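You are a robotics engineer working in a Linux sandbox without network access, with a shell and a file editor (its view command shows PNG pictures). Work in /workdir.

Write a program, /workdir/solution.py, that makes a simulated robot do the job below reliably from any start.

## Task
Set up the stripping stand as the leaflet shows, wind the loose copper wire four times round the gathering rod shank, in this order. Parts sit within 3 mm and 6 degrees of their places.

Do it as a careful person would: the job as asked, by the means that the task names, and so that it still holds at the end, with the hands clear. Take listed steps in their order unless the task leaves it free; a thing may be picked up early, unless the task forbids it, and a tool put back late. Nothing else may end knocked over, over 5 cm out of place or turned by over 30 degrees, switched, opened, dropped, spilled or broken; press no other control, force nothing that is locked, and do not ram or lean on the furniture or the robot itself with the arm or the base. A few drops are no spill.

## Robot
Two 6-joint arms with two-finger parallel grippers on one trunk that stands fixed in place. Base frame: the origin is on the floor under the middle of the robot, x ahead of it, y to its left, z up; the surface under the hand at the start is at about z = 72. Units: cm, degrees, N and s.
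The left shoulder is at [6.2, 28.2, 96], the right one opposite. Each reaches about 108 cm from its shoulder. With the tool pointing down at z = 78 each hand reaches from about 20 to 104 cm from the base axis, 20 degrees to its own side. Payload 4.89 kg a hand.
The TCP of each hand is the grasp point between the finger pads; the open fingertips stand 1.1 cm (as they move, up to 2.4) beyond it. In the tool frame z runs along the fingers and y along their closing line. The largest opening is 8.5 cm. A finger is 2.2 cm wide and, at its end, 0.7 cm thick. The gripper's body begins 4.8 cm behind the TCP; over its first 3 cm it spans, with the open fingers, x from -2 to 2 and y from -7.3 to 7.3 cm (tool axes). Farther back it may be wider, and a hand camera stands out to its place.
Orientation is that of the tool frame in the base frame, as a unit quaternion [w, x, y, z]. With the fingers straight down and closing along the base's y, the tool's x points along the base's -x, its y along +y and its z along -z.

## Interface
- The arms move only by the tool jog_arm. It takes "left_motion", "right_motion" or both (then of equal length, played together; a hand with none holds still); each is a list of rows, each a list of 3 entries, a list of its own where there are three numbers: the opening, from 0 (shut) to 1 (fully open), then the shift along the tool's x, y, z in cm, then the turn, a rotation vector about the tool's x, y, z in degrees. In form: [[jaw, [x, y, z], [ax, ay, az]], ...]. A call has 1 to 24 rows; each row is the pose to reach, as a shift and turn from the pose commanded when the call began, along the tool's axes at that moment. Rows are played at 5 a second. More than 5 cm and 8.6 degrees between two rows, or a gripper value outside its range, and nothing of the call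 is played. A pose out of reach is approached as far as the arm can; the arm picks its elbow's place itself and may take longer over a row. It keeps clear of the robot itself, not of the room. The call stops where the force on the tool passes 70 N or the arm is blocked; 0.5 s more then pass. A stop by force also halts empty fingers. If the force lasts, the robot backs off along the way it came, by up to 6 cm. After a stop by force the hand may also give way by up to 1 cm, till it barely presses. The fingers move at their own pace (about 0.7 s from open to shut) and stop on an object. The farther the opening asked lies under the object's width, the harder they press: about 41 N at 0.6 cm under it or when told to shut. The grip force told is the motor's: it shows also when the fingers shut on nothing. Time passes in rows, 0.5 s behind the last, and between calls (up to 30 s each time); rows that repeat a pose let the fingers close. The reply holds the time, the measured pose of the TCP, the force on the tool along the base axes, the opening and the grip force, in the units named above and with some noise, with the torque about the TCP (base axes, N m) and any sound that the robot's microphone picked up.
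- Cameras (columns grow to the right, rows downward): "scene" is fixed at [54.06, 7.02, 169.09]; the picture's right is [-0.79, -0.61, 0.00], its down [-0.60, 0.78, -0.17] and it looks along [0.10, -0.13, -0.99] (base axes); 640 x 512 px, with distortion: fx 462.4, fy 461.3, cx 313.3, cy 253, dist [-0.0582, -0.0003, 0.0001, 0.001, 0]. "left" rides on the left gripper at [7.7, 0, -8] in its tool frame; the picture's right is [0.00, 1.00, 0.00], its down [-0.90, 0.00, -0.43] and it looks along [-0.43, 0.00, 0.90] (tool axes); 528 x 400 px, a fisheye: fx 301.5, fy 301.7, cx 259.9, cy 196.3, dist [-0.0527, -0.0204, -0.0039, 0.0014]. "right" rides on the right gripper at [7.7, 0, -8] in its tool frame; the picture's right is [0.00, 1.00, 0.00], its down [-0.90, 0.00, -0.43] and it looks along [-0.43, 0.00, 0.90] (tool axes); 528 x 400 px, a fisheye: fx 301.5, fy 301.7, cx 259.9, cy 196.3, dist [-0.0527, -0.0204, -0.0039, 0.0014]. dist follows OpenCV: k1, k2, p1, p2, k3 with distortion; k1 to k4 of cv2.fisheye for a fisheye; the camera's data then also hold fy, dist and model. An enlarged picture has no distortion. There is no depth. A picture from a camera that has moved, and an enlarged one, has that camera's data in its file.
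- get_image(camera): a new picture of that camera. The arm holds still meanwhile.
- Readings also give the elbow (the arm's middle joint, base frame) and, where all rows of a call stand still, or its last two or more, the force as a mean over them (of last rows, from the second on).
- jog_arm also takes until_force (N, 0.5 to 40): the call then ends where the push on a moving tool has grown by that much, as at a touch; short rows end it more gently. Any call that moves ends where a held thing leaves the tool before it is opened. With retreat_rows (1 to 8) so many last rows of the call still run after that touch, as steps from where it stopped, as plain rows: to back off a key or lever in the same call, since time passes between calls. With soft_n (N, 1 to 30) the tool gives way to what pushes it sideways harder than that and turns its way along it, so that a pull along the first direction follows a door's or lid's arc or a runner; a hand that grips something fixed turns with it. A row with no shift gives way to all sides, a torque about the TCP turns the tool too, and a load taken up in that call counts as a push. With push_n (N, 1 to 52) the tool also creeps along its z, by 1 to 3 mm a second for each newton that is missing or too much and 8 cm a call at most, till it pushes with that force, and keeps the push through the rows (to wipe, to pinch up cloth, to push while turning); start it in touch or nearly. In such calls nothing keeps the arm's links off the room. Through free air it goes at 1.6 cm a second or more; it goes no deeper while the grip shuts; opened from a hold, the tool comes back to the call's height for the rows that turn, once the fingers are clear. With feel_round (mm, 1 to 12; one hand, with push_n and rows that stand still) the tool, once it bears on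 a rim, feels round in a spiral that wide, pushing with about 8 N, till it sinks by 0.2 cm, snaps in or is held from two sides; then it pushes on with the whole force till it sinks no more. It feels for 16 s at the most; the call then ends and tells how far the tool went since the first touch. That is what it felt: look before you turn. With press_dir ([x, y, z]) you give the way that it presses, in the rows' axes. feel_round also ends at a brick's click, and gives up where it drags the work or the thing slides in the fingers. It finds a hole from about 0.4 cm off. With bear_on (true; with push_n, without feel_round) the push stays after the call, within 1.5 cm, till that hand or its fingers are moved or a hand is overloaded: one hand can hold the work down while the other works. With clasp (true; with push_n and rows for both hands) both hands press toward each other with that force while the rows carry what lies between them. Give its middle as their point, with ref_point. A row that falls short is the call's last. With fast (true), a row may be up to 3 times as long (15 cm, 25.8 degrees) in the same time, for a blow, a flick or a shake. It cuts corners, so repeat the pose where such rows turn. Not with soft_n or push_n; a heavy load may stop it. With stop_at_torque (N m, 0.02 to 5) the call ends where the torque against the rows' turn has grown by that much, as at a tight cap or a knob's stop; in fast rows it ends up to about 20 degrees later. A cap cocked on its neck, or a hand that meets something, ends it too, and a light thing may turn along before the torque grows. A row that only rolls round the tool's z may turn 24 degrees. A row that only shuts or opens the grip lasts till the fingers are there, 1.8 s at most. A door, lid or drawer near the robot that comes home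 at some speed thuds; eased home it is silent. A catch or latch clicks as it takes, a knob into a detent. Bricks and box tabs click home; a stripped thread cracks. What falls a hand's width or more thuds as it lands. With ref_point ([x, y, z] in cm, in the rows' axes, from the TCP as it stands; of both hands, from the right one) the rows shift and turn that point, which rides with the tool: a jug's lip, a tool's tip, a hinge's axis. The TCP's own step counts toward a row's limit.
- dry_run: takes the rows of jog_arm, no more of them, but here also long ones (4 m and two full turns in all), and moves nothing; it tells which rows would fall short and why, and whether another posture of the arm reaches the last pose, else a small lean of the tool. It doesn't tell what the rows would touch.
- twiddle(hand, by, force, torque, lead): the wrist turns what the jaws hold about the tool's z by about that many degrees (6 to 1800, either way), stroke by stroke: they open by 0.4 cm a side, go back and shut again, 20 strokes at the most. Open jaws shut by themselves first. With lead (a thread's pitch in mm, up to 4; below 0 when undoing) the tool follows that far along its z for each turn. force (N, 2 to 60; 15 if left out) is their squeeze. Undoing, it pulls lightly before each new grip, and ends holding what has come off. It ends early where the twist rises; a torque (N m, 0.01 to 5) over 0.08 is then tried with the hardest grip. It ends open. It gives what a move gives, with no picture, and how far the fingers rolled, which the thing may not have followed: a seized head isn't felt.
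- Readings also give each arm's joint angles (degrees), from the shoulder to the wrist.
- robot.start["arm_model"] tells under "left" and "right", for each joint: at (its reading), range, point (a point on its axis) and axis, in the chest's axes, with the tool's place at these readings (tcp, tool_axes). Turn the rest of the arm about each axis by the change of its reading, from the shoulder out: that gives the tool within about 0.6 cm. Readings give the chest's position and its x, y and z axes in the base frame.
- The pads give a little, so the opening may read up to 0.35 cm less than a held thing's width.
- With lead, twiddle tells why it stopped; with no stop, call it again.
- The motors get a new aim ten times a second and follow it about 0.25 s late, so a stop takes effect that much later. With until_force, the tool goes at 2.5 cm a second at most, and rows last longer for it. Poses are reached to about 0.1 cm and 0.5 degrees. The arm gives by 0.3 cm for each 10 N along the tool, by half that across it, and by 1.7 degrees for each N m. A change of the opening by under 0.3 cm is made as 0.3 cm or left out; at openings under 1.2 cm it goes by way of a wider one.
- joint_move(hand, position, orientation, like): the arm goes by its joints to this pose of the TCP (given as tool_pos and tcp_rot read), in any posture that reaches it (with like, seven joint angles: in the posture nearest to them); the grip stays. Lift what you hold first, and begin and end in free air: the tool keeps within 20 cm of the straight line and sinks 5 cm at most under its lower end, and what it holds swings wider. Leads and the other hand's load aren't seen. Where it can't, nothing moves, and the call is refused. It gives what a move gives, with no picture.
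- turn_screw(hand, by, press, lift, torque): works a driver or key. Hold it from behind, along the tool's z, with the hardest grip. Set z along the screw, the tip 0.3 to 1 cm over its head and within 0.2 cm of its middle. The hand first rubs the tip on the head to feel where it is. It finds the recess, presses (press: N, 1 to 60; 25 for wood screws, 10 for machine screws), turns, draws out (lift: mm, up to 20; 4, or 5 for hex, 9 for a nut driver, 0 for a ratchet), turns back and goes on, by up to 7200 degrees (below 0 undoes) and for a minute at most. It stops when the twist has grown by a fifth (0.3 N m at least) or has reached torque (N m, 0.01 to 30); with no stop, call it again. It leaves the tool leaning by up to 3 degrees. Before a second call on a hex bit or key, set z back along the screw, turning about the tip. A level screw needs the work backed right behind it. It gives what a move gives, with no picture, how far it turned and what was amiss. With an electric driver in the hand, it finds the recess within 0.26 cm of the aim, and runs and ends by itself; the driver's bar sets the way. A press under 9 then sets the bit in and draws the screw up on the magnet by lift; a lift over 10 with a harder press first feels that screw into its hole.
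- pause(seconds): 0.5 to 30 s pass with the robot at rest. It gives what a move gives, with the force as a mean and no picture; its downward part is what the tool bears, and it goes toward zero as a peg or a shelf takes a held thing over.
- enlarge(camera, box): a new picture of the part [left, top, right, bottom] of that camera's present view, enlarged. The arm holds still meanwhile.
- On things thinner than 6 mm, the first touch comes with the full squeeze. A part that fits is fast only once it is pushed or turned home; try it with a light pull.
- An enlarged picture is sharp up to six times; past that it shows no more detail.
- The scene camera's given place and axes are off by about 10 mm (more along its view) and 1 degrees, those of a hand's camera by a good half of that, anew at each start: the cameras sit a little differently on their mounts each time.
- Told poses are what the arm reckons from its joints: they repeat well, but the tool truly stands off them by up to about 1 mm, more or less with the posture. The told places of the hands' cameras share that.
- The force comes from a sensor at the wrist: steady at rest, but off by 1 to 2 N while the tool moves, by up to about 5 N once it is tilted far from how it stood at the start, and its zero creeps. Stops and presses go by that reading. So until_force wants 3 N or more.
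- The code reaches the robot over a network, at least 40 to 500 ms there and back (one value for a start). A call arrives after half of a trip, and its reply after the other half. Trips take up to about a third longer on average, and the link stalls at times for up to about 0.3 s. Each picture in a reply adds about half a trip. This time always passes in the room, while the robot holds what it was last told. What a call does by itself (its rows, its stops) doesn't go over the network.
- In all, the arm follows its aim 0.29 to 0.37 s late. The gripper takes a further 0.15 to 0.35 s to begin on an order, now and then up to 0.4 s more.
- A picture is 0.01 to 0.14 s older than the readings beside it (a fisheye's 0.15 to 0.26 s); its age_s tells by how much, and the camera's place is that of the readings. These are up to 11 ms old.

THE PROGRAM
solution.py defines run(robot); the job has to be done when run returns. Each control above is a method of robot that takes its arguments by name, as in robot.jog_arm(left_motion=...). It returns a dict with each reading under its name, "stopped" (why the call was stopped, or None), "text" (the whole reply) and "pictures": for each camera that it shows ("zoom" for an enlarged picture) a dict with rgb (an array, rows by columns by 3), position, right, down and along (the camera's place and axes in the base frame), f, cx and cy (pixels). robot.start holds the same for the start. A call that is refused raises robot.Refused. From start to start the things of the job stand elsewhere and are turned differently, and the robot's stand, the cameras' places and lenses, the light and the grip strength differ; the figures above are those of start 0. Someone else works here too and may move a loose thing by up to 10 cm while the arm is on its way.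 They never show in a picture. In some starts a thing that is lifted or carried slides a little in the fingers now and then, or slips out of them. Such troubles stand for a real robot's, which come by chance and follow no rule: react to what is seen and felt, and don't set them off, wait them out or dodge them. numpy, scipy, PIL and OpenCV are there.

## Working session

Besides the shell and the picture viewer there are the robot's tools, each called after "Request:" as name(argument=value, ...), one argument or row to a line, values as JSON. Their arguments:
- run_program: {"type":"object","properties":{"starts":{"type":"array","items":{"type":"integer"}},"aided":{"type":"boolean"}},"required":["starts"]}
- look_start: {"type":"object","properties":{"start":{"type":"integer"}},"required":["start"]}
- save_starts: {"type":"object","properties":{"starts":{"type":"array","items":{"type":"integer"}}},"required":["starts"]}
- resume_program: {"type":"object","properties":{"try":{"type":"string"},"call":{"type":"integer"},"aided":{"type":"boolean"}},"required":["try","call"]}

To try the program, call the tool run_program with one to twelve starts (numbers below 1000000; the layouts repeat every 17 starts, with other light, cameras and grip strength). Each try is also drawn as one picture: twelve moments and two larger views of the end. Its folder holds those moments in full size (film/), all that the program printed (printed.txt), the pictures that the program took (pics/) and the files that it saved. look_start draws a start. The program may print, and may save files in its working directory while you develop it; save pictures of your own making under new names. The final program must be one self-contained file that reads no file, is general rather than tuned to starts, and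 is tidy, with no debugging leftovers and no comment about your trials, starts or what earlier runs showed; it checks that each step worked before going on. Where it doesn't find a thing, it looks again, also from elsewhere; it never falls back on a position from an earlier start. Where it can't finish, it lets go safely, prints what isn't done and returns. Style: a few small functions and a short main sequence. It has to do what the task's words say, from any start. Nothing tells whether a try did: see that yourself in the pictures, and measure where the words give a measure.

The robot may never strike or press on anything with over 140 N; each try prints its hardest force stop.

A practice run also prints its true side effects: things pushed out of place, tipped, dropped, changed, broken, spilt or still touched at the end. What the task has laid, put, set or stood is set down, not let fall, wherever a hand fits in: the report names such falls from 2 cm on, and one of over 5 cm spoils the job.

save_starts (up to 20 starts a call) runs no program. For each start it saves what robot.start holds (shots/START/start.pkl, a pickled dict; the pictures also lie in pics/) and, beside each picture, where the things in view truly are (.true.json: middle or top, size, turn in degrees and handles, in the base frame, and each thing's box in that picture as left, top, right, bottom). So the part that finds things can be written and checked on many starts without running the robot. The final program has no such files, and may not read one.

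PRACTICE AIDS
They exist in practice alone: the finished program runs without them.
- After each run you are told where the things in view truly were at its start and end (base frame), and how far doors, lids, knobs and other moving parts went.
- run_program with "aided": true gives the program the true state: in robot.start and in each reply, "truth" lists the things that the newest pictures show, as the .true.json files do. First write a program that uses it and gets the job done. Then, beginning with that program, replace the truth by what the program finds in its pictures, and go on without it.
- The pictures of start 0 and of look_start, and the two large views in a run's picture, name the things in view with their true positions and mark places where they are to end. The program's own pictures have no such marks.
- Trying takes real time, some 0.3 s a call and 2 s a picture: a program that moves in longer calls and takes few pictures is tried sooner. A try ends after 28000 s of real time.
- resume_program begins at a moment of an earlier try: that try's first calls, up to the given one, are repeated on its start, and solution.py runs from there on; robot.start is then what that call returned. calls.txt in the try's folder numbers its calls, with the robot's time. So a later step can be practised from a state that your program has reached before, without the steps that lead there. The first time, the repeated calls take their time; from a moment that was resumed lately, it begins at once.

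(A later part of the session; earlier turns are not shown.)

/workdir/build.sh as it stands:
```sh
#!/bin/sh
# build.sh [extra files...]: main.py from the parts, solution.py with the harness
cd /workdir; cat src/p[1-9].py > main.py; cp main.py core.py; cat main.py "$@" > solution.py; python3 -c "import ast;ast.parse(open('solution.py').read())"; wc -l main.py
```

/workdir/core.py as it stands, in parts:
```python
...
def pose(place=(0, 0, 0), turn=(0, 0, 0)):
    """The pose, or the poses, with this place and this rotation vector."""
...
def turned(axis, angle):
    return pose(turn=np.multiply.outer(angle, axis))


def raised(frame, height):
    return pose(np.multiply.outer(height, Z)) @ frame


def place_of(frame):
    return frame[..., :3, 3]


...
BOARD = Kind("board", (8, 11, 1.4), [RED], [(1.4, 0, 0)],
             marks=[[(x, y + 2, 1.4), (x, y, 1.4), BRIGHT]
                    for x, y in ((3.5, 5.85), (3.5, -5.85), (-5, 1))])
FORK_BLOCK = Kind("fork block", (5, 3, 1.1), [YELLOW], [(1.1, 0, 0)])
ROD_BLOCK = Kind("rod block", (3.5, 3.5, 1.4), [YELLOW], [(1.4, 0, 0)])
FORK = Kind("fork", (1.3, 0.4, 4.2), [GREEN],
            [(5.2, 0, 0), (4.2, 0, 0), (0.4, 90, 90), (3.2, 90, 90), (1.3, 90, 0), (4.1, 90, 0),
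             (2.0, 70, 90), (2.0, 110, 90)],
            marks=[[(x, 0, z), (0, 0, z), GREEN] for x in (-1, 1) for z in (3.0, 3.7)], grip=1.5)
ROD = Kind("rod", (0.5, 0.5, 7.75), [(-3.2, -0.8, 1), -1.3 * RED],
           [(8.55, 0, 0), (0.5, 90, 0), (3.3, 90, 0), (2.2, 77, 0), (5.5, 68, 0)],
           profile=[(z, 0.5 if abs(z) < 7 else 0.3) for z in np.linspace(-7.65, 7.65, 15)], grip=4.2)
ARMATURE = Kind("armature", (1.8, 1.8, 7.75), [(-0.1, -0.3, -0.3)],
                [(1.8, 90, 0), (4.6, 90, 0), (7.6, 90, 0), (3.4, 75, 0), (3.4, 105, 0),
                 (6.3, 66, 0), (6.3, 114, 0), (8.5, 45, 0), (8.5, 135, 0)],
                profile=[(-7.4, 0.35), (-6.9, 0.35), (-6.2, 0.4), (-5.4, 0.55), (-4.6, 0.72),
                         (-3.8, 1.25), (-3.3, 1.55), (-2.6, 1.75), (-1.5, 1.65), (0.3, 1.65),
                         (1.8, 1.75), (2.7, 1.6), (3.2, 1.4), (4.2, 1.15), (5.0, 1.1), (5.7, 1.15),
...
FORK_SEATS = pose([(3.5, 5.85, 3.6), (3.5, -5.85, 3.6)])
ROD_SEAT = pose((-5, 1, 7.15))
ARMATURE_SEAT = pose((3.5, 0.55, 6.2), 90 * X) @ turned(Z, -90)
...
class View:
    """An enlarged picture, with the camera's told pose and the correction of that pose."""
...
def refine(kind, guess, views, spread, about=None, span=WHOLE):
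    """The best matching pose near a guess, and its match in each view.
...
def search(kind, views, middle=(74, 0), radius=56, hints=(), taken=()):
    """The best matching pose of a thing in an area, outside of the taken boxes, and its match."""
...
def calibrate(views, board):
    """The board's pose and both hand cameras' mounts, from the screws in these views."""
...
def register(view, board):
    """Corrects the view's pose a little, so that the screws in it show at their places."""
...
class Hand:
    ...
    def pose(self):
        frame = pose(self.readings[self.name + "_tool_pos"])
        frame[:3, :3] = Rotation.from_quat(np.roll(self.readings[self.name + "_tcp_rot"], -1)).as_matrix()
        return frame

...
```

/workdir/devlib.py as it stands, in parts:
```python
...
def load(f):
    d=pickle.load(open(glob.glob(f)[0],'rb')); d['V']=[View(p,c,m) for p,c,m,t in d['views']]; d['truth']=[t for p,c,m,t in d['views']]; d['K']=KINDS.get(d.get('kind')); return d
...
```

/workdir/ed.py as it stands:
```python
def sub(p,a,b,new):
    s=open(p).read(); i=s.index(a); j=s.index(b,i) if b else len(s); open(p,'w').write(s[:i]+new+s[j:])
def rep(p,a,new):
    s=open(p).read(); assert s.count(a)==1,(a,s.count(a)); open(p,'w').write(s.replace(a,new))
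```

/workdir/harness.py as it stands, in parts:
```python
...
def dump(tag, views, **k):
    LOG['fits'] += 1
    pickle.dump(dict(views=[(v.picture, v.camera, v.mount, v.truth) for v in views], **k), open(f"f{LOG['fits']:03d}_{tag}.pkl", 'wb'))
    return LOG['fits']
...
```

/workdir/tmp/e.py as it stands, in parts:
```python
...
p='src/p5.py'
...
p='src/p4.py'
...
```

View /workdir/tmp/a.png

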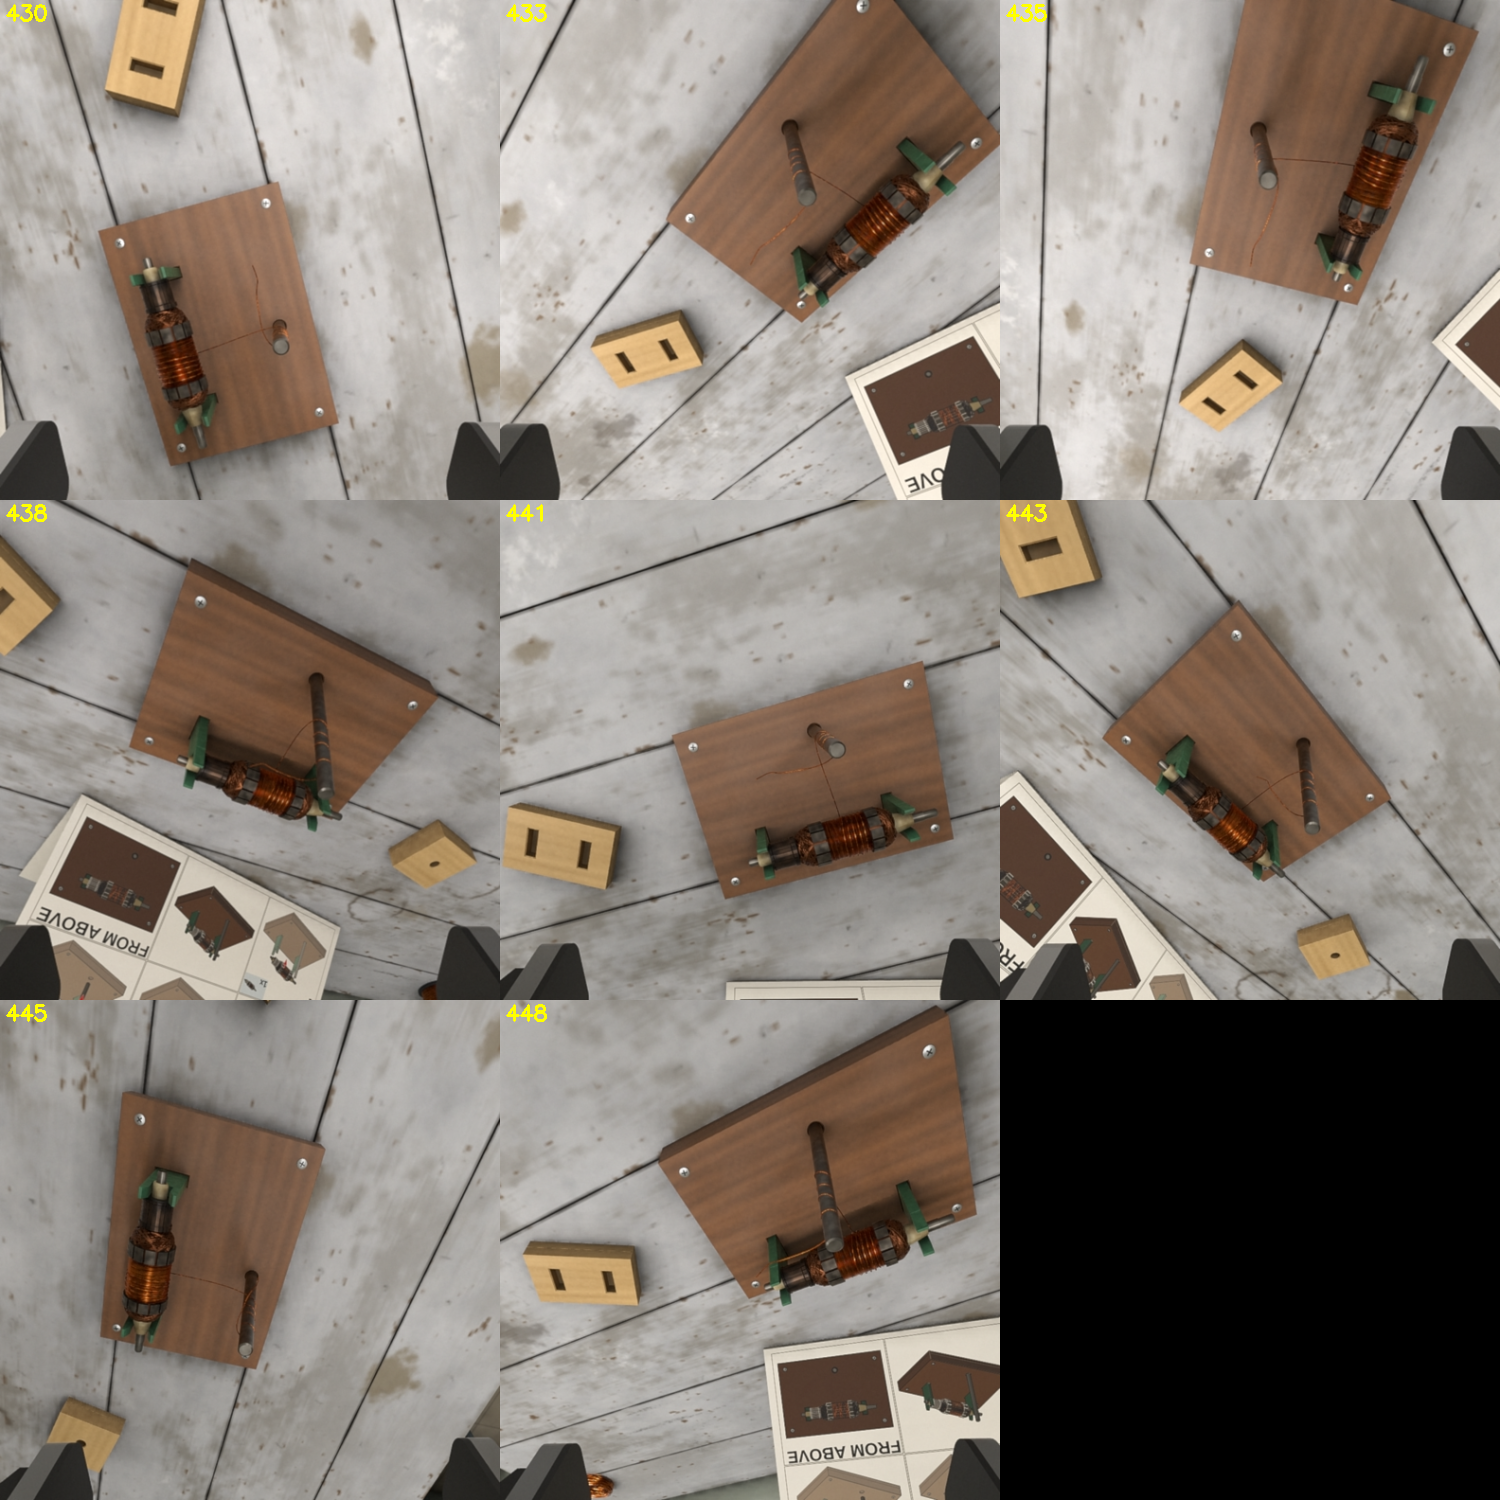

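```bash
cd /workdir && cat > tk.py <<'E'
# tk.py rundirs: rebuild calibration and the last truing rounds of a clean run; writes state_<call>.pkl
from devlib import *
import sys,re,multiprocessing as mp
cv2.setNumThreads(1)
def one(d):
    calls=[int(l.split()[0]) for l in open(d+'/calls.txt') if 'enlarge' in l]
    pics=sorted(glob.glob(d+'/pics/*_zoom.png'),key=lambda f:int(re.findall(r'(\d+)_zoom',f)[0]))
    assert len(pics)==len(calls),(len(pics),len(calls))
    J=[json.load(open(p[:-3]+'json')) for p in pics]
    def view(i,cam,m): return View(dict(J[i],rgb=cv2.imread(pics[i])[...,::-1]),cam,m)
    L,R='left','right'
    wide=[view(i,c,pose()) for i,c in enumerate((L,L,R,R))]; close=[view(4+i,c,pose()) for i,c in enumerate((R,R,R,L,L,L))]
    b,_=search(BOARD,wide); b,m=calibrate(close,b)
    if b[0,0]<0: b=b@turned(Z,180)
    for v in wide: v.mount=m[v.camera]
    blocks=[search(k,wide)[0] for k in (FORK_BLOCK,ROD_BLOCK)]
    seats=[b@s for s in (*FORK_SEATS,ROD_SEAT,ARMATURE_SEAT)]
    P=np.array([j['position'] for j in J]); out=[d]
    for i in range(10,len(J)-7):
        if norm(P[i:i+8]-P[-8:],axis=1).max()<4:
            V=[register(view(i+k,c,m[c]),b) for k,c in enumerate([L]*4+[R]*4)]
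            T=[refine(k,s,V,(.3,.3,.3,3,3,3),span=k.standing)[0] for k,s in zip((FORK,FORK,ROD,ARMATURE),seats)]
            T=[raised(t,s[2,3]-t[2,3]) for t,s in zip(T,seats)]
            pickle.dump(dict(board=b,mounts=[m[L],m[R]],blocks=blocks,parts=[(t,s,True) for t,s in zip(T,seats)],sweep=-1485.*(calls[i]>170)),open(f'{d}/state_{calls[i+7]}.pkl','wb'))
            out.append(f'  {calls[i+7]} '+' '.join('%.2f,%.2f'%tuple(place_of(t-s)[:2]) for t,s in zip(T,seats))+'  rod lean %.1f,%.1f'%tuple(np.degrees(T[2][:2,2])))
    return '\n'.join(out)
if __name__=='__main__':
    for s in mp.Pool(2).map(one,sys.argv[1:],1): print(s)
E
export OMP_NUM_THREADS=1 OPENBLAS_NUM_THREADS=1; python3 tk.py runs/057_start14{5,0,1,2,7,8}; cat devw.sh; cat tmp/snip2.py
```

```text
runs/057_start145
  448 0.13,0.06 0.08,0.04 0.27,-0.27 0.01,0.00  rod lean 2.3,-2.0
runs/057_start140
  148 0.05,-0.01 0.11,0.02 0.08,-0.01 -0.08,-0.13  rod lean -0.4,2.0
  198 0.05,0.12 0.05,-0.14 0.30,0.26 -0.17,-0.32  rod lean 2.1,3.4
  230 0.08,-0.00 0.07,-0.08 0.32,0.25 -0.01,-0.07  rod lean 2.1,2.0
  261 0.10,-0.08 0.05,-0.09 0.39,0.04 -0.04,-0.06  rod lean 3.1,2.6
  292 0.08,-0.05 0.04,-0.08 0.37,0.01 -0.07,-0.08  rod lean 3.3,1.9
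  323 0.05,-0.03 0.03,-0.06 0.27,-0.14 -0.06,-0.08  rod lean 2.4,-0.3
  354 0.11,-0.03 0.05,-0.07 0.04,0.00 -0.03,-0.08  rod lean 0.2,1.2
runs/057_start141
  155 0.08,-0.04 0.10,-0.04 0.04,0.04 -0.13,-0.17  rod lean 0.2,0.8
  185 0.10,-0.03 0.12,0.04 0.04,0.02 -0.02,-0.03  rod lean 0.1,1.0
  233 0.10,0.11 0.13,-0.15 0.30,0.27 0.13,-0.27  rod lean 2.1,2.4
  263 0.08,0.03 0.10,0.02 0.28,0.26 -0.00,-0.03  rod lean 2.1,2.3
  292 0.15,0.01 0.05,0.01 0.32,0.14 0.01,-0.03  rod lean 2.3,1.5
  321 0.05,0.02 0.10,0.02 0.05,0.03 0.02,-0.03  rod lean 0.3,0.8
runs/057_start142
  330 0.02,0.04 0.22,-0.20 0.16,0.15 -0.07,-0.07  rod lean 0.7,2.8
runs/057_start147
  147 0.07,0.02 0.06,0.04 -0.02,0.00 -0.08,0.04  rod lean -0.3,1.1
  222 0.11,0.11 0.11,-0.10 0.34,-0.07 -0.14,-0.23  rod lean 2.9,0.4
  253 0.09,-0.03 0.05,-0.00 0.37,-0.02 -0.12,-0.09  rod lean 2.9,0.3
  283 0.10,-0.00 0.10,-0.13 0.35,0.08 -0.13,-0.31  rod lean 2.6,0.5
  314 0.07,-0.02 0.06,-0.02 0.34,0.09 -0.12,-0.05  rod lean 2.7,0.5
  344 0.11,0.03 0.04,-0.14 0.30,0.05 -0.11,-0.30  rod lean 2.3,0.5
  375 0.14,-0.02 0.06,0.04 0.35,-0.03 -0.05,0.02  rod lean 2.6,0.2
  405 0.10,-0.00 0.03,-0.12 0.26,0.01 -0.08,-0.24  rod lean 1.7,0.4
runs/057_start148
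  174 0.15,0.00 0.06,-0.03 0.02,0.04 0.09,-0.15  rod lean 0.1,1.3
  251 0.12,0.02 0.04,-0.07 0.32,-0.05 0.05,-0.16  rod lean 2.8,0.7
  309 0.13,0.04 0.07,-0.02 0.06,0.05 -0.07,-0.13  rod lean 0.3,1.1
#!/bin/sh
# devw.sh snippet.py run_glob : embeds every state of the matching runs; here(robot) restores the one that fits the resumed time
cd /workdir; python3 - "$2" > tmp/state.py <<'P'
import sys,glob,pickle,re
S=[]
for d in glob.glob(sys.argv[1]):
    for f in glob.glob(d+'/state_*.pkl'):
        n=int(re.findall(r'(\d+)\.pkl',f)[0])
        if n>90:
            t=[l for l in open(d+'/log.txt') if l.startswith(f'[{n}|')][-1].split(']')[0].split('|')[1]
            S.append((float(t),pickle.load(open(f,'rb')),f))
print('STATES = pickle.loads(%r)' % pickle.dumps(S))
print('''def here(robot):
    bench = restore(robot, STATES[0][1]); t = robot.start['time_s']
    s = min(STATES, key=lambda s: abs(s[0] + 1 - t)); print(s[2], s[0], t)
    return restore(robot, s[1])''')
P
./build.sh harness.py tmp/state.py "$1"
def _run(robot):
    bench = here(robot)
    try:
        persist(bench, set_up_and_wind, 2); print(undone(bench))
    finally:
        closeups(bench); bench.park()
```

```bash
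cd /workdir && python3 - <<'E'
from ed import *
rep('tk.py',"""    for i in range(10,len(J)-7):
        if norm(P[i:i+8]-P[-8:],axis=1).max()<4:""","""    ref=max((P[-8:],P[-16:-8]),key=lambda r:sum(norm(P[i:i+8]-r,axis=1).max()<4 for i in range(10,len(J)-7)))
    for i in range(10,len(J)-7):
        if norm(P[i:i+8]-ref,axis=1).max()<4:""")
rep('tk.py',"sweep=-1485.*(calls[i]>170)","sweep=(1485. if int(d.split('start')[1])%17 in (6,11) else -1485.)*(calls[i]>170)")
rep('devw.sh',"""t=[l for l in open(d+'/log.txt') if l.startswith(f'[{n}|')][-1].split(']')[0].split('|')[1]""","""t=[l.split()[1] for l in open(d+'/calls.txt') if l.split()[0]==str(n)][0]""")
rep('devw.sh',"for d in glob.glob(sys.argv[1]):","for d in [d for g in sys.argv[1].split() for d in glob.glob(g)]:")
rep('devw.sh',"abs(s[0] + 1 - t))","abs(s[0] + 0.8 - t))")
E
export OMP_NUM_THREADS=1 OPENBLAS_NUM_THREADS=1; python3 tk.py runs/057_start14{5,2}; grep -E "^(19[3-4]) " runs/057_start145/calls.txt; for r in 054_start108 055_start125; do grep "seen\|drawn" runs/$r/log.txt | cut -c1-100; done
```

```text
runs/057_start145
  146 0.07,-0.06 0.13,-0.01 0.04,0.07 -0.03,0.09  rod lean -1.0,2.4
  194 0.07,0.12 0.01,-0.12 0.32,0.11 -0.19,-0.32  rod lean 2.7,1.9
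  224 0.05,-0.03 0.08,0.02 0.27,0.16 -0.03,-0.04  rod lean 2.4,2.2
  253 0.04,-0.09 0.09,0.03 0.32,-0.02 -0.01,-0.05  rod lean 2.8,1.1
  282 0.05,-0.06 0.09,0.04 0.31,-0.06 -0.02,-0.04  rod lean 2.8,-0.7
  311 0.05,-0.06 0.09,0.03 0.37,-0.13 -0.01,-0.05  rod lean 3.1,-0.3
  340 0.06,-0.04 0.08,0.04 0.37,-0.03 -0.02,-0.05  rod lean 2.6,-0.3
  369 0.07,-0.07 0.10,0.03 0.31,-0.13 -0.02,-0.05  rod lean 2.4,-0.8
  398 0.03,-0.06 0.06,0.00 0.43,-0.04 -0.03,-0.04  rod lean 3.2,-0.4
  427 0.06,-0.08 0.09,0.04 0.26,-0.24 -0.03,-0.04  rod lean 1.5,-1.0
runs/057_start142
  143 -0.01,0.02 0.11,-0.09 0.04,0.01 -0.04,0.10  rod lean 0.3,1.5
  194 -0.01,0.04 0.06,0.02 0.23,0.03 -0.18,-0.08  rod lean 1.8,1.3
  223 0.03,0.01 0.08,0.02 0.25,0.11 -0.03,-0.04  rod lean 2.3,1.4
  252 0.05,0.01 0.08,0.01 0.28,0.00 -0.03,-0.03  rod lean 2.5,-0.3
  281 0.02,0.03 0.06,-0.01 0.20,0.19 -0.07,-0.08  rod lean 1.5,1.5
  310 0.04,0.05 0.07,-0.01 0.19,0.15 -0.05,-0.06  rod lean 1.3,1.5
193 571.4 s jog_arm
194 571.5 s enlarge
[143|369] * seen 0.09,-0.08 0.13,-0.00 -0.02,-0.02 -0.03,-0.00
[150|408] * drawn start 46 loose 7.0 -> [110.   9.] [0.8, -2.4, -0.7]
[172|455] * seen 0.04,-0.09 0.14,-0.09 -0.02,-0.00 -0.03,-0.04
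[180|490] * drawn start 71 loose 11.3 -> [200.  17.] [1.3, 0.1, -0.6]
[224|669] * seen 0.13,0.03 0.11,-0.01 0.01,-0.01 -0.20,-0.18
[254|742] * seen 0.08,-0.03 0.10,-0.01 0.18,0.21 -0.09,0.12
[283|808] * seen 0.09,-0.04 0.11,-0.06 0.13,0.21 -0.14,0.05
[312|876] * seen 0.08,-0.00 0.09,-0.07 0.10,0.27 -0.14,0.03
[341|943] * seen 0.09,0.06 0.13,-0.06 0.11,0.32 -0.15,0.01
[370|1010] * seen 0.05,0.09 0.11,-0.06 0.08,0.30 -0.15,-0.02
[399|1077] * seen 0.06,0.13 0.09,-0.01 0.09,0.21 -0.15,-0.06
[266|642] * seen 0.12,0.00 0.09,0.04 0.04,0.05 -0.03,0.03
[273|679] * drawn start 42 loose 7.0 -> [110.    8.9] [-0.1, -0.8, 1.2]
[295|724] * seen 0.07,0.01 0.09,-0.08 0.04,0.04 -0.04,-0.26
[324|791] * seen 0.04,0.00 0.07,0.00 0.04,0.06 -0.08,-0.14
[352|876] * drawn start 81 loose 18.7 -> [200.   17.3] [-0.5, -1.1, 1.0]
[396|1051] * seen 0.07,0.13 0.10,-0.10 -0.04,0.05 -0.09,-0.32
[425|1119] * seen 0.04,-0.01 0.08,0.01 -0.34,-0.06 -0.04,-0.04
[454|1182] * seen 0.08,-0.01 0.07,-0.03 -0.31,-0.04 -0.02,-0.14
[483|1244] * seen 0.08,-0.04 0.09,-0.08 -0.24,-0.07 0.00,-0.18
[512|1307] * seen 0.06,-0.01 0.11,-0.11 -0.25,-0.02 0.02,-0.26
[541|1375] * seen 0.09,-0.02 0.08,0.00 -0.22,0.04 0.03,-0.09
```

```bash
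cd /workdir && ls && cat src/p4.py
```

```text
build.sh
cal0.py
core.py
dev.sh
dev_survey.py
devlib.py
devw.sh
ed.py
exp.py
expc.py
harness.py
lib0.py
main.py
mont.py
p2_.py
p_.py
pics
q_.py
runs
shots
solution.py
src
src_v10
src_v11
src_v5
src_v6
src_v7
src_v8
src_v9
start0
t1.py
t2.py
t3.py
t4.py
t5.py
t6.py
t7.py
t8.py
t9.py
tb.py
tc.py
tf.py
th.py
th2.py
tk.py
tmp
tp.py
tq.py
tr.py
ts.py
ts2.py
tt.py
tv.py
tw.py
tw2.py
tw3.py
tx.py


# ---------------------------------------------------------------- the bench

class Thing:
    """A thing on the bench. A part has a seat; once it is to be moved, it also has an aim,
    a hold (the tool's pose in its own frame) and its width between the fingers."""

    def __init__(self, kind, frame=None, seat=None):
        self.kind, self.pose, self.seat, self.seated = kind, frame, seat, False
        self.aim, self.hold, self.width = None, None, None

    @property
    def offset(self):
        return norm(place_of(self.pose - self.seat)[:2])


class Bench:
    """The two hands, and what is known of the things in front of them."""

    def __init__(self, robot):
        readings = dict(robot.start)
        self.hands = [Hand(robot, name, readings) for name in ("left", "right")]
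        self.board, self.blocks, self.parts = None, [], []
        self.surveys, self.sweep, self.wound = 0, 0.0, False

    def other(self, hand):
        return self.hands[hand is self.hands[0]]

    def boxes(self, but=None):
        if not self.blocks:
            return [(pose((80, 0, TABLE)), (40, 60, 17))]
        things = [Thing(BOARD, self.board), *self.blocks, *self.parts]
        return [TABLE_BOX] + [(thing.pose, thing.kind.half) for thing in things
                              if thing is not but and thing.pose is not None]

    def solids(self):
        """Like the boxes, but closer to the armature's shape."""
        armature = self.parts[-1]
        return self.boxes(but=armature) + [(armature.pose @ pose(z * Z), (radius, radius, half))
                                           for z, radius, half in ((0, 1.8, 3.8), (0.7, 1.15, 5.2), (0, 0.6, 8))]

    def park(self, *hands):
        for hand in hands or self.hands:
            if norm(place_of(hand.pose - hand.home)) > 1:
                hand.travel(hand.home, self.boxes())

    def views(self, hand, target, size, directions, distance=28):
        """Pictures of the target from each (azimuth, pitch), as mirrored to this hand's side."""
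        self.park(self.other(hand))
        views = []
        for azimuth, pitch in directions:
            frame = hand.vantage(target, azimuth * hand.side, pitch, distance, self.boxes())
            if frame is not None:
                hand.travel(frame, self.boxes(), jaw=8.5)
                views.append(hand.look(target, size))
        if not views:
            raise Trouble(f"the {hand.name} camera has no free place to look from")
        return views

    def overview(self):
        """Wide pictures of the whole table, from other places each time."""
        self.surveys += 1
        shift = 20 * np.sin(2.0 * (self.surveys - 1))
        return [view for hand in self.hands for y, direction in ((20, (140, 62)), (-2, (175, 70)))
                for view in self.views(hand, np.array([80 - abs(shift) / 2, y * hand.side, 74]), 32,
                                       [np.add(direction, (shift, 0))], 52)]


def find_board(bench):
    """Finds the board, measures it and the cameras' mounts by its screws, and lists the parts."""
    wide = bench.overview()
    board, score = search(BOARD, wide)
    if score < 0.3:
        raise Trouble("the board was not found")
    close = [view for hand in bench.hands[::-1]
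             for view in bench.views(hand, place_of(board), 15, [(230, 66), (160, 52), (90, 62)], 30)]
    board, mounts = calibrate(close, board)
    twins = board @ turned(Z, [0, 180])
    bench.board = board = twins[np.argmax(sum(match(BOARD, twins, view, 0.2) for view in close))]
    for eye in bench.hands:
        eye.mount = mounts[eye.name]
    for view in wide:
        view.mount = mounts[view.camera]
    seats = zip((FORK, FORK, ROD, ARMATURE), (*FORK_SEATS, ROD_SEAT, ARMATURE_SEAT))
    bench.parts = [Thing(kind, None, board @ seat) for kind, seat in seats]
    survey(bench, wide)


def occupied(bench, part):
    """The boxes in which the middle of this part cannot lie."""
    return [(bench.board, BOARD.half + 0.2)] + [
        (other.pose, other.kind.half + 1.5 * (other.kind is part.kind)) for other in bench.blocks + bench.parts
        if other is not part and other.pose is not None]


def survey(bench, views):
    """Notes where the blocks and the parts that are not yet seated are."""
    bench.blocks = [Thing(kind, search(kind, views)[0]) for kind in (FORK_BLOCK, ROD_BLOCK)]
    homes = {FORK: bench.blocks[0].pose @ pose([(2.5, 0, 4.1), (-2.5, 0, 4.1)], 90 * Z),
             ROD: [bench.blocks[1].pose @ pose(7.15 * Z)], ARMATURE: []}
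    loose = {part: part.pose for part in bench.parts if not part.seated}
    for part in loose:
        part.pose = None
    for part, last in loose.items():
        hints = [*homes[part.kind], part.seat] + [last] * (last is not None)
        found, score = search(part.kind, views, hints=hints, taken=occupied(bench, part))
        part.pose = found if score > 0.25 else None


def locate(bench, part):
    """Measures a loose part from close by."""
    if part.pose is None:
        raise Trouble(f"the {part.kind.name} was not found")
    target = place_of(part.pose)
    hand = bench.hands[int(target[1] < bench.board[1, 3])]
    views = bench.views(hand, target, 13, [(115, 55), (200, 58)])
    found, score = search(part.kind, views, target, 4, [part.pose], occupied(bench, part))
    if score < 0.4:
        raise Trouble(f"the {part.kind.name} is not where it was seen")
    part.pose = found


# ---------------------------------------------------------------- seating the parts

HOVER = 5.6  # how high over its seat a part is lined up; clear of the board even if it has slid
CREEP = (0.17, 0.19, 0.21, 0.23, 0.24, 0.25, 0.26, 0.27, np.inf)  # how far off a part may be left, look by look
EASING = 20  # how far the armature or the rod is turned to ease the wire
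CLEAR_OF_WIRE = {ROD: (7.75, (0.5, 0.5)), ARMATURE: (4.55, (1.2, 1.2))}  # z and half width of a grip
STAND_MIDDLE = pose((-2, 1.5, 5))
ALL_ROUND = [(180, 82), (130, 62), (75, 66), (205, 50)]


def holds(part):
    """Tool poses in a part's frame that grip it, with their widths and how unwelcome each is."""
    kind = part.kind
    rolls = range(0, 360, 90 if kind is FORK else 15)
    tilts = range(60 * (kind is ARMATURE), 121, 6)
    depths = (1.4,) if kind is ARMATURE else (1.6, 0.8, 0.3, 0, -0.2, -0.4, -0.6)
    roll, tilt, flip, depth = grid(rolls, tilts, (0, 180), depths).T
    grip, half = CLEAR_OF_WIRE[kind] if part.seated else (kind.grip, kind.half)
    width = 2 * np.array(half)[(roll % 180 == 0).astype(int)]
    frames = pose(grip * Z) @ turned(Z, roll) @ turned(Y, tilt) @ DOWN @ turned(Z, flip)
    by_edges = width > 2 * half[1]
    return frames @ raised(pose(), depth - fingertip(width)), width, 3 * (depths[0] - depth) + 4 * by_edges


def twins(part):
    """The turns after which a part fits its aim as well, and how unwelcome each is."""
    rolls = {FORK: [0, 180], ROD: range(0, 360, 10), ARMATURE: range(-60, 61, 4)}[part.kind]
    rolls = np.array([0] if part.seated else rolls)
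    return turned(Z, rolls), (rolls / 15) ** 2 * (part.kind is ARMATURE)


def fits(bench, part, frame, margin):
    """Whether the hand, open for the part or shut on it, can come down to the pose."""
    wide = transform(raised(frame, [0, 2.5, 5]), hand_points(part.width + part.kind.slack))
    shut = transform(frame, hand_points(part.width))
    margin = -0.25 if part.seated else margin  # the forks give way
    return all(clearance(body, bench.boxes(but=part)) > margin for body in (shut, wide))


def placing(bench, hand, part, spare=0.0):
    """The easiest free tool pose that has the held part at its aim, if there is one."""
    turns, price = twins(part)
    frames = part.aim @ turns @ part.hold
    efforts = hand.effort(frames, spare) + price
    for i in np.argsort(efforts)[:min(12, np.isfinite(efforts).sum())]:
        if fits(bench, part, frames[i], 0.1 + 0.5 * spare):
            return frames[i]
    return None


def plan(bench, part, aim):
    """Chooses the hold and the hand, if any, with which the part is best brought to the aim."""
    frames, widths, drawback = holds(part)
    turns, price = twins(part)
    part.aim, options = aim, []
    for hand in bench.hands:
        placings = (hand.effort((aim @ turns)[:, None] @ frames).T + price).min(1)
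        for lying in part.pose @ turned(X, [0, 180] if part.kind is ROD else [0]):
            efforts = hand.effort(lying @ frames) + placings + drawback
            options += [(efforts[i], hand, lying, frames[i], widths[i])
                        for i in np.flatnonzero(np.isfinite(efforts))]
    for _, hand, part.pose, part.hold, part.width in sorted(options, key=lambda option: option[0]):
        if fits(bench, part, part.pose @ part.hold, 0.1) and placing(bench, hand, part, 1) is not None:
            return hand
    return None


def post_watcher(bench, hand, part):
    """Brings the other hand, clear of this arm's work, to where it sees the seat from the side."""
    watcher, target = bench.other(hand), place_of(part.seat) + 2 * Z
    own = bearing(place_of(hand.pose @ CAMERA) - target)
    azimuth = max(watcher.side * np.array([85, 110, 135]), key=lambda a: abs(heading(a - own)[1]))
    arm = pose(place_of(part.seat) + (0, 40 * hand.side, 0)), (80, 49, 80)
    boxes = [arm] + bench.boxes(but=part) + hand_boxes(hand.pose, 5)
    frame = watcher.vantage(target, azimuth, 40, 32, boxes)
    if frame is None:
        raise Trouble("the other hand has no free place to watch from")
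    watcher.travel(frame, bench.boxes(but=part), jaw=8.5)


def take(bench, hand, part):
    """Looks once more from above the part, then grips it."""
    hand.travel(raised(part.pose @ part.hold, 7), bench.boxes(), jaw=8.5)
    view = hand.look(place_of(part.pose), 9)
    if refine(part.kind, part.pose, [view], (0.1, 0.1, 0.05, 1, 1, 1))[1][0] < 0.27:
        raise Trouble(f"the {part.kind.name} has been moved")
    hand.grip(part.width + part.kind.slack)
    if hand.feel(part.pose @ part.hold, force=8, step=0.5) > 0.4:
        raise Trouble(f"something is in the way of the {part.kind.name}")
    hand.grip(max(part.width - 1.2, 0))
    check_grip(hand, part)


def in_grip(hand, part):
    return -0.55 < hand.opening - part.width < 0.4


def check_grip(hand, part):
    if not in_grip(hand, part):
        raise Trouble(f"the {part.kind.name} is not in the fingers")


def fit_hold(kind, guess, frame, side, own):
    """The pose of a thing that may have slid or swung in a tool at frame, and its match from the side.

    The wide search uses the side view alone, as the fingers may hide it from their own camera.
    """
    span = WHOLE if kind is ARMATURE else (-99, -0.5)
    sinking = -frame[2, :3] * (1, 0, 1)
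    slips = [turned(Y, swing) @ pose(slide * sinking) for swing in (-55, -20, 20, 55) for slide in (0.5, 2.8)]
    slipped = [refine(kind, start, [side], (0.8, 0.05, 1, 0, 15, 0), frame, span)[0]
               for start in frame @ slips @ inv(frame) @ guess]
    found = [refine(kind, start, [side, own], (0.2, 0.1, 0.4, 0, 2, 0), frame, span)
             for start in (guess, *slipped)]
    held, scores = max(found, key=lambda fit: fit[1] @ (2, 1))
    return held, scores[0]


def measure_hold(bench, hand, part):
    """Measures with both cameras how the part is held."""
    guess = hand.pose @ inv(part.hold)
    views = [register(eye.look(place_of(guess) - 2 * Z, 12), bench.board) for eye in (bench.other(hand), hand)]
    held, score = fit_hold(part.kind, guess, hand.pose, *views)
    if score < 0.25:
        raise Trouble(f"the {part.kind.name} was not seen in the hand")
    part.hold = inv(held) @ hand.pose


def hover(part, goal):
    """Where a part is measured before it goes down; the rod stands aside from its dark hole."""
    return pose((goal[:3, 0] + goal[:3, 1]) * (1.8, 1.8, 0) * (part.kind is ROD) + HOVER * Z) @ goal


def carry(bench, hand, part, goal):
    """Leaves room for the part to slide. The armature goes high, so that its wire passes over the rod."""
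    load = filled(inv(hand.pose) @ raised(hand.pose @ inv(part.hold), [0, -1.5]), part.kind.half)
    hand.move(raised(hand.pose, 3), step=1)
    hand.travel(goal, bench.boxes(but=part), np.concatenate(load),
                floor=(TABLE + 22) * (part.kind is ARMATURE), step=2.5)


def lower(bench, hand, part, goal):
    """Lowers the part to the goal, and feels for the socket if it lands on the rim."""
    past_fork = pose(0.28 * bench.board[:3, 1] * (part.kind is ARMATURE))
    hand.move(past_fork @ raised(goal, 3.6), step=1.5)
    hand.feel(past_fork @ raised(goal, 0.5), goal, raised(goal, -1.2))
    if hand.pose[2, 3] > goal[2, 3] + 1.4 and goal[2, 2] < -0.9 and part.kind is not ARMATURE:
        hand.play([hand.pose], push_n=8, feel_round=3, press_dir=(-hand.pose[2, :3]).tolist())
    check_grip(hand, part)
    return -0.9 < hand.pose[2, 3] - goal[2, 3] < 1.0


def insert(bench, hand, part):
    """Carries the held part over its seat, lines it up by eye, and lowers it until it sits."""
    goal = placing(bench, hand, part)
    carry(bench, hand, part, hover(part, goal))
    post_watcher(bench, hand, part)
    for attempt in range(8):
        check_grip(hand, part)
        measure_hold(bench, hand, part)
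        aimed, goal = goal, placing(bench, hand, part)
        if goal is None:
            raise Trouble(f"the {part.kind.name} has swung too far in the grip")
        aside = pose(0.12 * heading(137.5 * attempt) * (attempt > 1))
        lined_up = norm(place_of(goal - aimed)) < 0.7 and norm(turn_of(inv(aimed) @ goal)) < 5
        if lined_up and lower(bench, hand, part, aside @ goal):
            return
        hand.move(raised(hand.pose, max(goal[2, 3] + HOVER - hand.pose[2, 3], 0)), hover(part, goal), step=1.5)
    raise Trouble(f"the {part.kind.name} did not go into its seat")


def reseat(bench, hand, part):
    """Lifts a seated part a little, so that the forks stand up again, and sets it back true."""
    goal, lift = placing(bench, hand, part), 0.8 if part.kind is ARMATURE else 0.25
    hand.move(raised(hand.pose, lift), raised(goal, lift), step=0.3)
    hand.feel(raised(goal, -0.5))


def set_down(bench, hand, part, goal=None):
    """Sets the held part down at its aim or with the tool at the goal, else on what is under it."""
    goal = placing(bench, hand, part) if goal is None else goal
    with contextlib.suppress(Trouble):
        bench.park(bench.other(hand))
        carry(bench, hand, part, hand.within_reach(raised(goal, HOVER)))
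    if in_grip(hand, part):
        hand.feel(raised(hand.pose, TABLE - hand.pose[2, 3]), force=8, step=0.5)


def release(hand, part):
    hand.grip(part.width + part.kind.slack)
    hand.move(hand.within_reach(raised(hand.pose, 7)), step=2)


def bring(bench, hand, part, deliver):
    """Takes the part and delivers it to its aim. If that fails, the part is put back."""
    bench.park(bench.other(hand))
    try:
        take(bench, hand, part)
        deliver(bench, hand, part)
    except Trouble:
        if in_grip(hand, part):
            set_down(bench, hand, part, part.pose @ part.hold)
        raise
    finally:
        release(hand, part)


def drag(bench, part):
    """Presses shut fingers on a lying part, and draws it away from what it lies against."""
    def room(shift):
        scraping = min(clearance(body + shift / 3, boxes), clearance(body + shift, boxes), 0)
        return min(clearance(body + shift, boxes), 4) + 3 * scraping - 0.2 * shift[0]

    boxes, body = bench.boxes(but=part)[1:], filled(raised(part.pose, 0.2), part.kind.half)
    shift = max(7 * heading(np.arange(0, 360, 15)), key=room)
    hand = bench.hands[int(part.pose[1, 3] < bench.board[1, 3])]
    top = place_of(part.pose) + (abs(part.pose[2, :2]) @ part.kind.half[:2] + fingertip(0)) * Z
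    frames = [hand.within_reach(tool(top + aside * shift, yaw), fingertip(0))
              for aside in (0, 0.07, 0.14) for yaw in range(-90, 91, 15)]
    frame = max(frames, key=lambda at: min(clearance(transform(at, hand_points(0)), boxes), 0.1))
    bench.park(bench.other(hand))
    hand.travel(raised(frame, 4), bench.boxes(), jaw=0)
    hand.feel(raised(frame, -1.5), force=4)
    hand.play(hand.between(hand.pose, pose(shift) @ hand.pose, step=0.4), push_n=6)
    hand.move(hand.within_reach(raised(hand.pose, 7)), step=2)


def rearrange(bench, part):
    """Gets a part that lies awkwardly to a free spot beside the board, its top toward the robot."""
    spots = transform(bench.board, grid((-9, -6, -3), np.r_[-29:-17:2, 19:31:2], [0]))
    spot = spots[gaps(spots, bench.boxes(but=part)[1:]).argmax()] + part.kind.half[0] * Z
    axle = part.pose[:3, 2]
    level = turned(Y, np.degrees(np.arcsin(axle[2]))) @ turned(Z, -bearing(axle))
    level = level @ pose(-place_of(part.pose)) @ part.pose
    for yaw in (180, 225, 135, 270, 90):
        hand = plan(bench, part, pose(spot, yaw * Z) @ level)
        if hand:
            return bring(bench, hand, part, set_down)
    drag(bench, part)


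def close_views(bench, directions, middle):
    return [register(view, bench.board) for hand in bench.hands
            for view in bench.views(hand, middle, 13, directions)]


def inspect(bench, parts, directions):
    """Measures parts at their seats, and notes whether they sit there; gives back the views."""
    views = close_views(bench, directions, place_of(bench.board @ STAND_MIDDLE))
    for part in parts:
        found, scores = refine(part.kind, part.seat, views, (0.3, 0.3, 0.3, 3, 3, 3), span=part.kind.standing)
        offset = place_of(found - part.seat)
        part.seated = scores.mean() > 0.4 and norm(offset[:2]) < 0.8 and offset[2] < 0.5
        part.pose = raised(found, -offset[2]) if part.seated else part.pose
    return views


def seat(bench, part):
    """Takes a part from wherever it is and sets it into its seat, unless it has fallen into it."""
    locate(bench, part)
    if norm(part.pose[:3, 2:] - part.seat[:3, 2:], axis=0) @ (4, 1) > 0.9:
        hand = plan(bench, part, part.seat)
        if hand is None:
            rearrange(bench, part)
            raise Trouble(f"the {part.kind.name} lay awkwardly and had to be moved first")
        bring(bench, hand, part, insert)
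    part.pose = part.seat
    inspect(bench, [part], [(135, 50)])
    if not part.seated:
        raise Trouble(f"the {part.kind.name} does not sit in its seat")


def correct(bench, racked, done):
    """Sets the armature on racked forks, or else the rod, back true; adds it to the list done.

    A wound wire pulls the rod over, so first the armature and later the rod is turned to ease it.
    """
    *_, rod, armature = bench.parts
    ahead, aside, _ = place_of(inv(rod.seat) @ rod.pose)
    roll = -EASING * (armature not in done)
    twist = EASING * np.clip(5 * (aside - np.sign(bench.sweep) * ahead), -1, 1) * (rod in done)
    for part, angle in [(armature, roll)] * racked + [(rod, twist)]:
        if hand := plan(bench, part, part.seat @ turned(Z, angle * (bench.sweep != 0))):
            done.append(part)
            return bring(bench, hand, part, reseat)
    raise Trouble("there is no room to take the rod")


def true_up(bench):
    """Looks at the stand from all round and, unless the wire is half wound, corrects what has
    crept. Gives back the last views."""
    (*forks, rod, armature), done = bench.parts, []
    for allowed in CREEP[-1:] if 0 < abs(bench.sweep) < 360 * TURNS else CREEP:
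        views = inspect(bench, bench.parts, ALL_ROUND)
        if not all(part.seated for part in bench.parts):
            raise Trouble("a part has left its seat")
        racked = bool(max(armature.offset, *[fork.offset - 0.06 for fork in forks]) > allowed)
        if not racked and rod.offset < allowed:
            return views
        correct(bench, racked, done)
```

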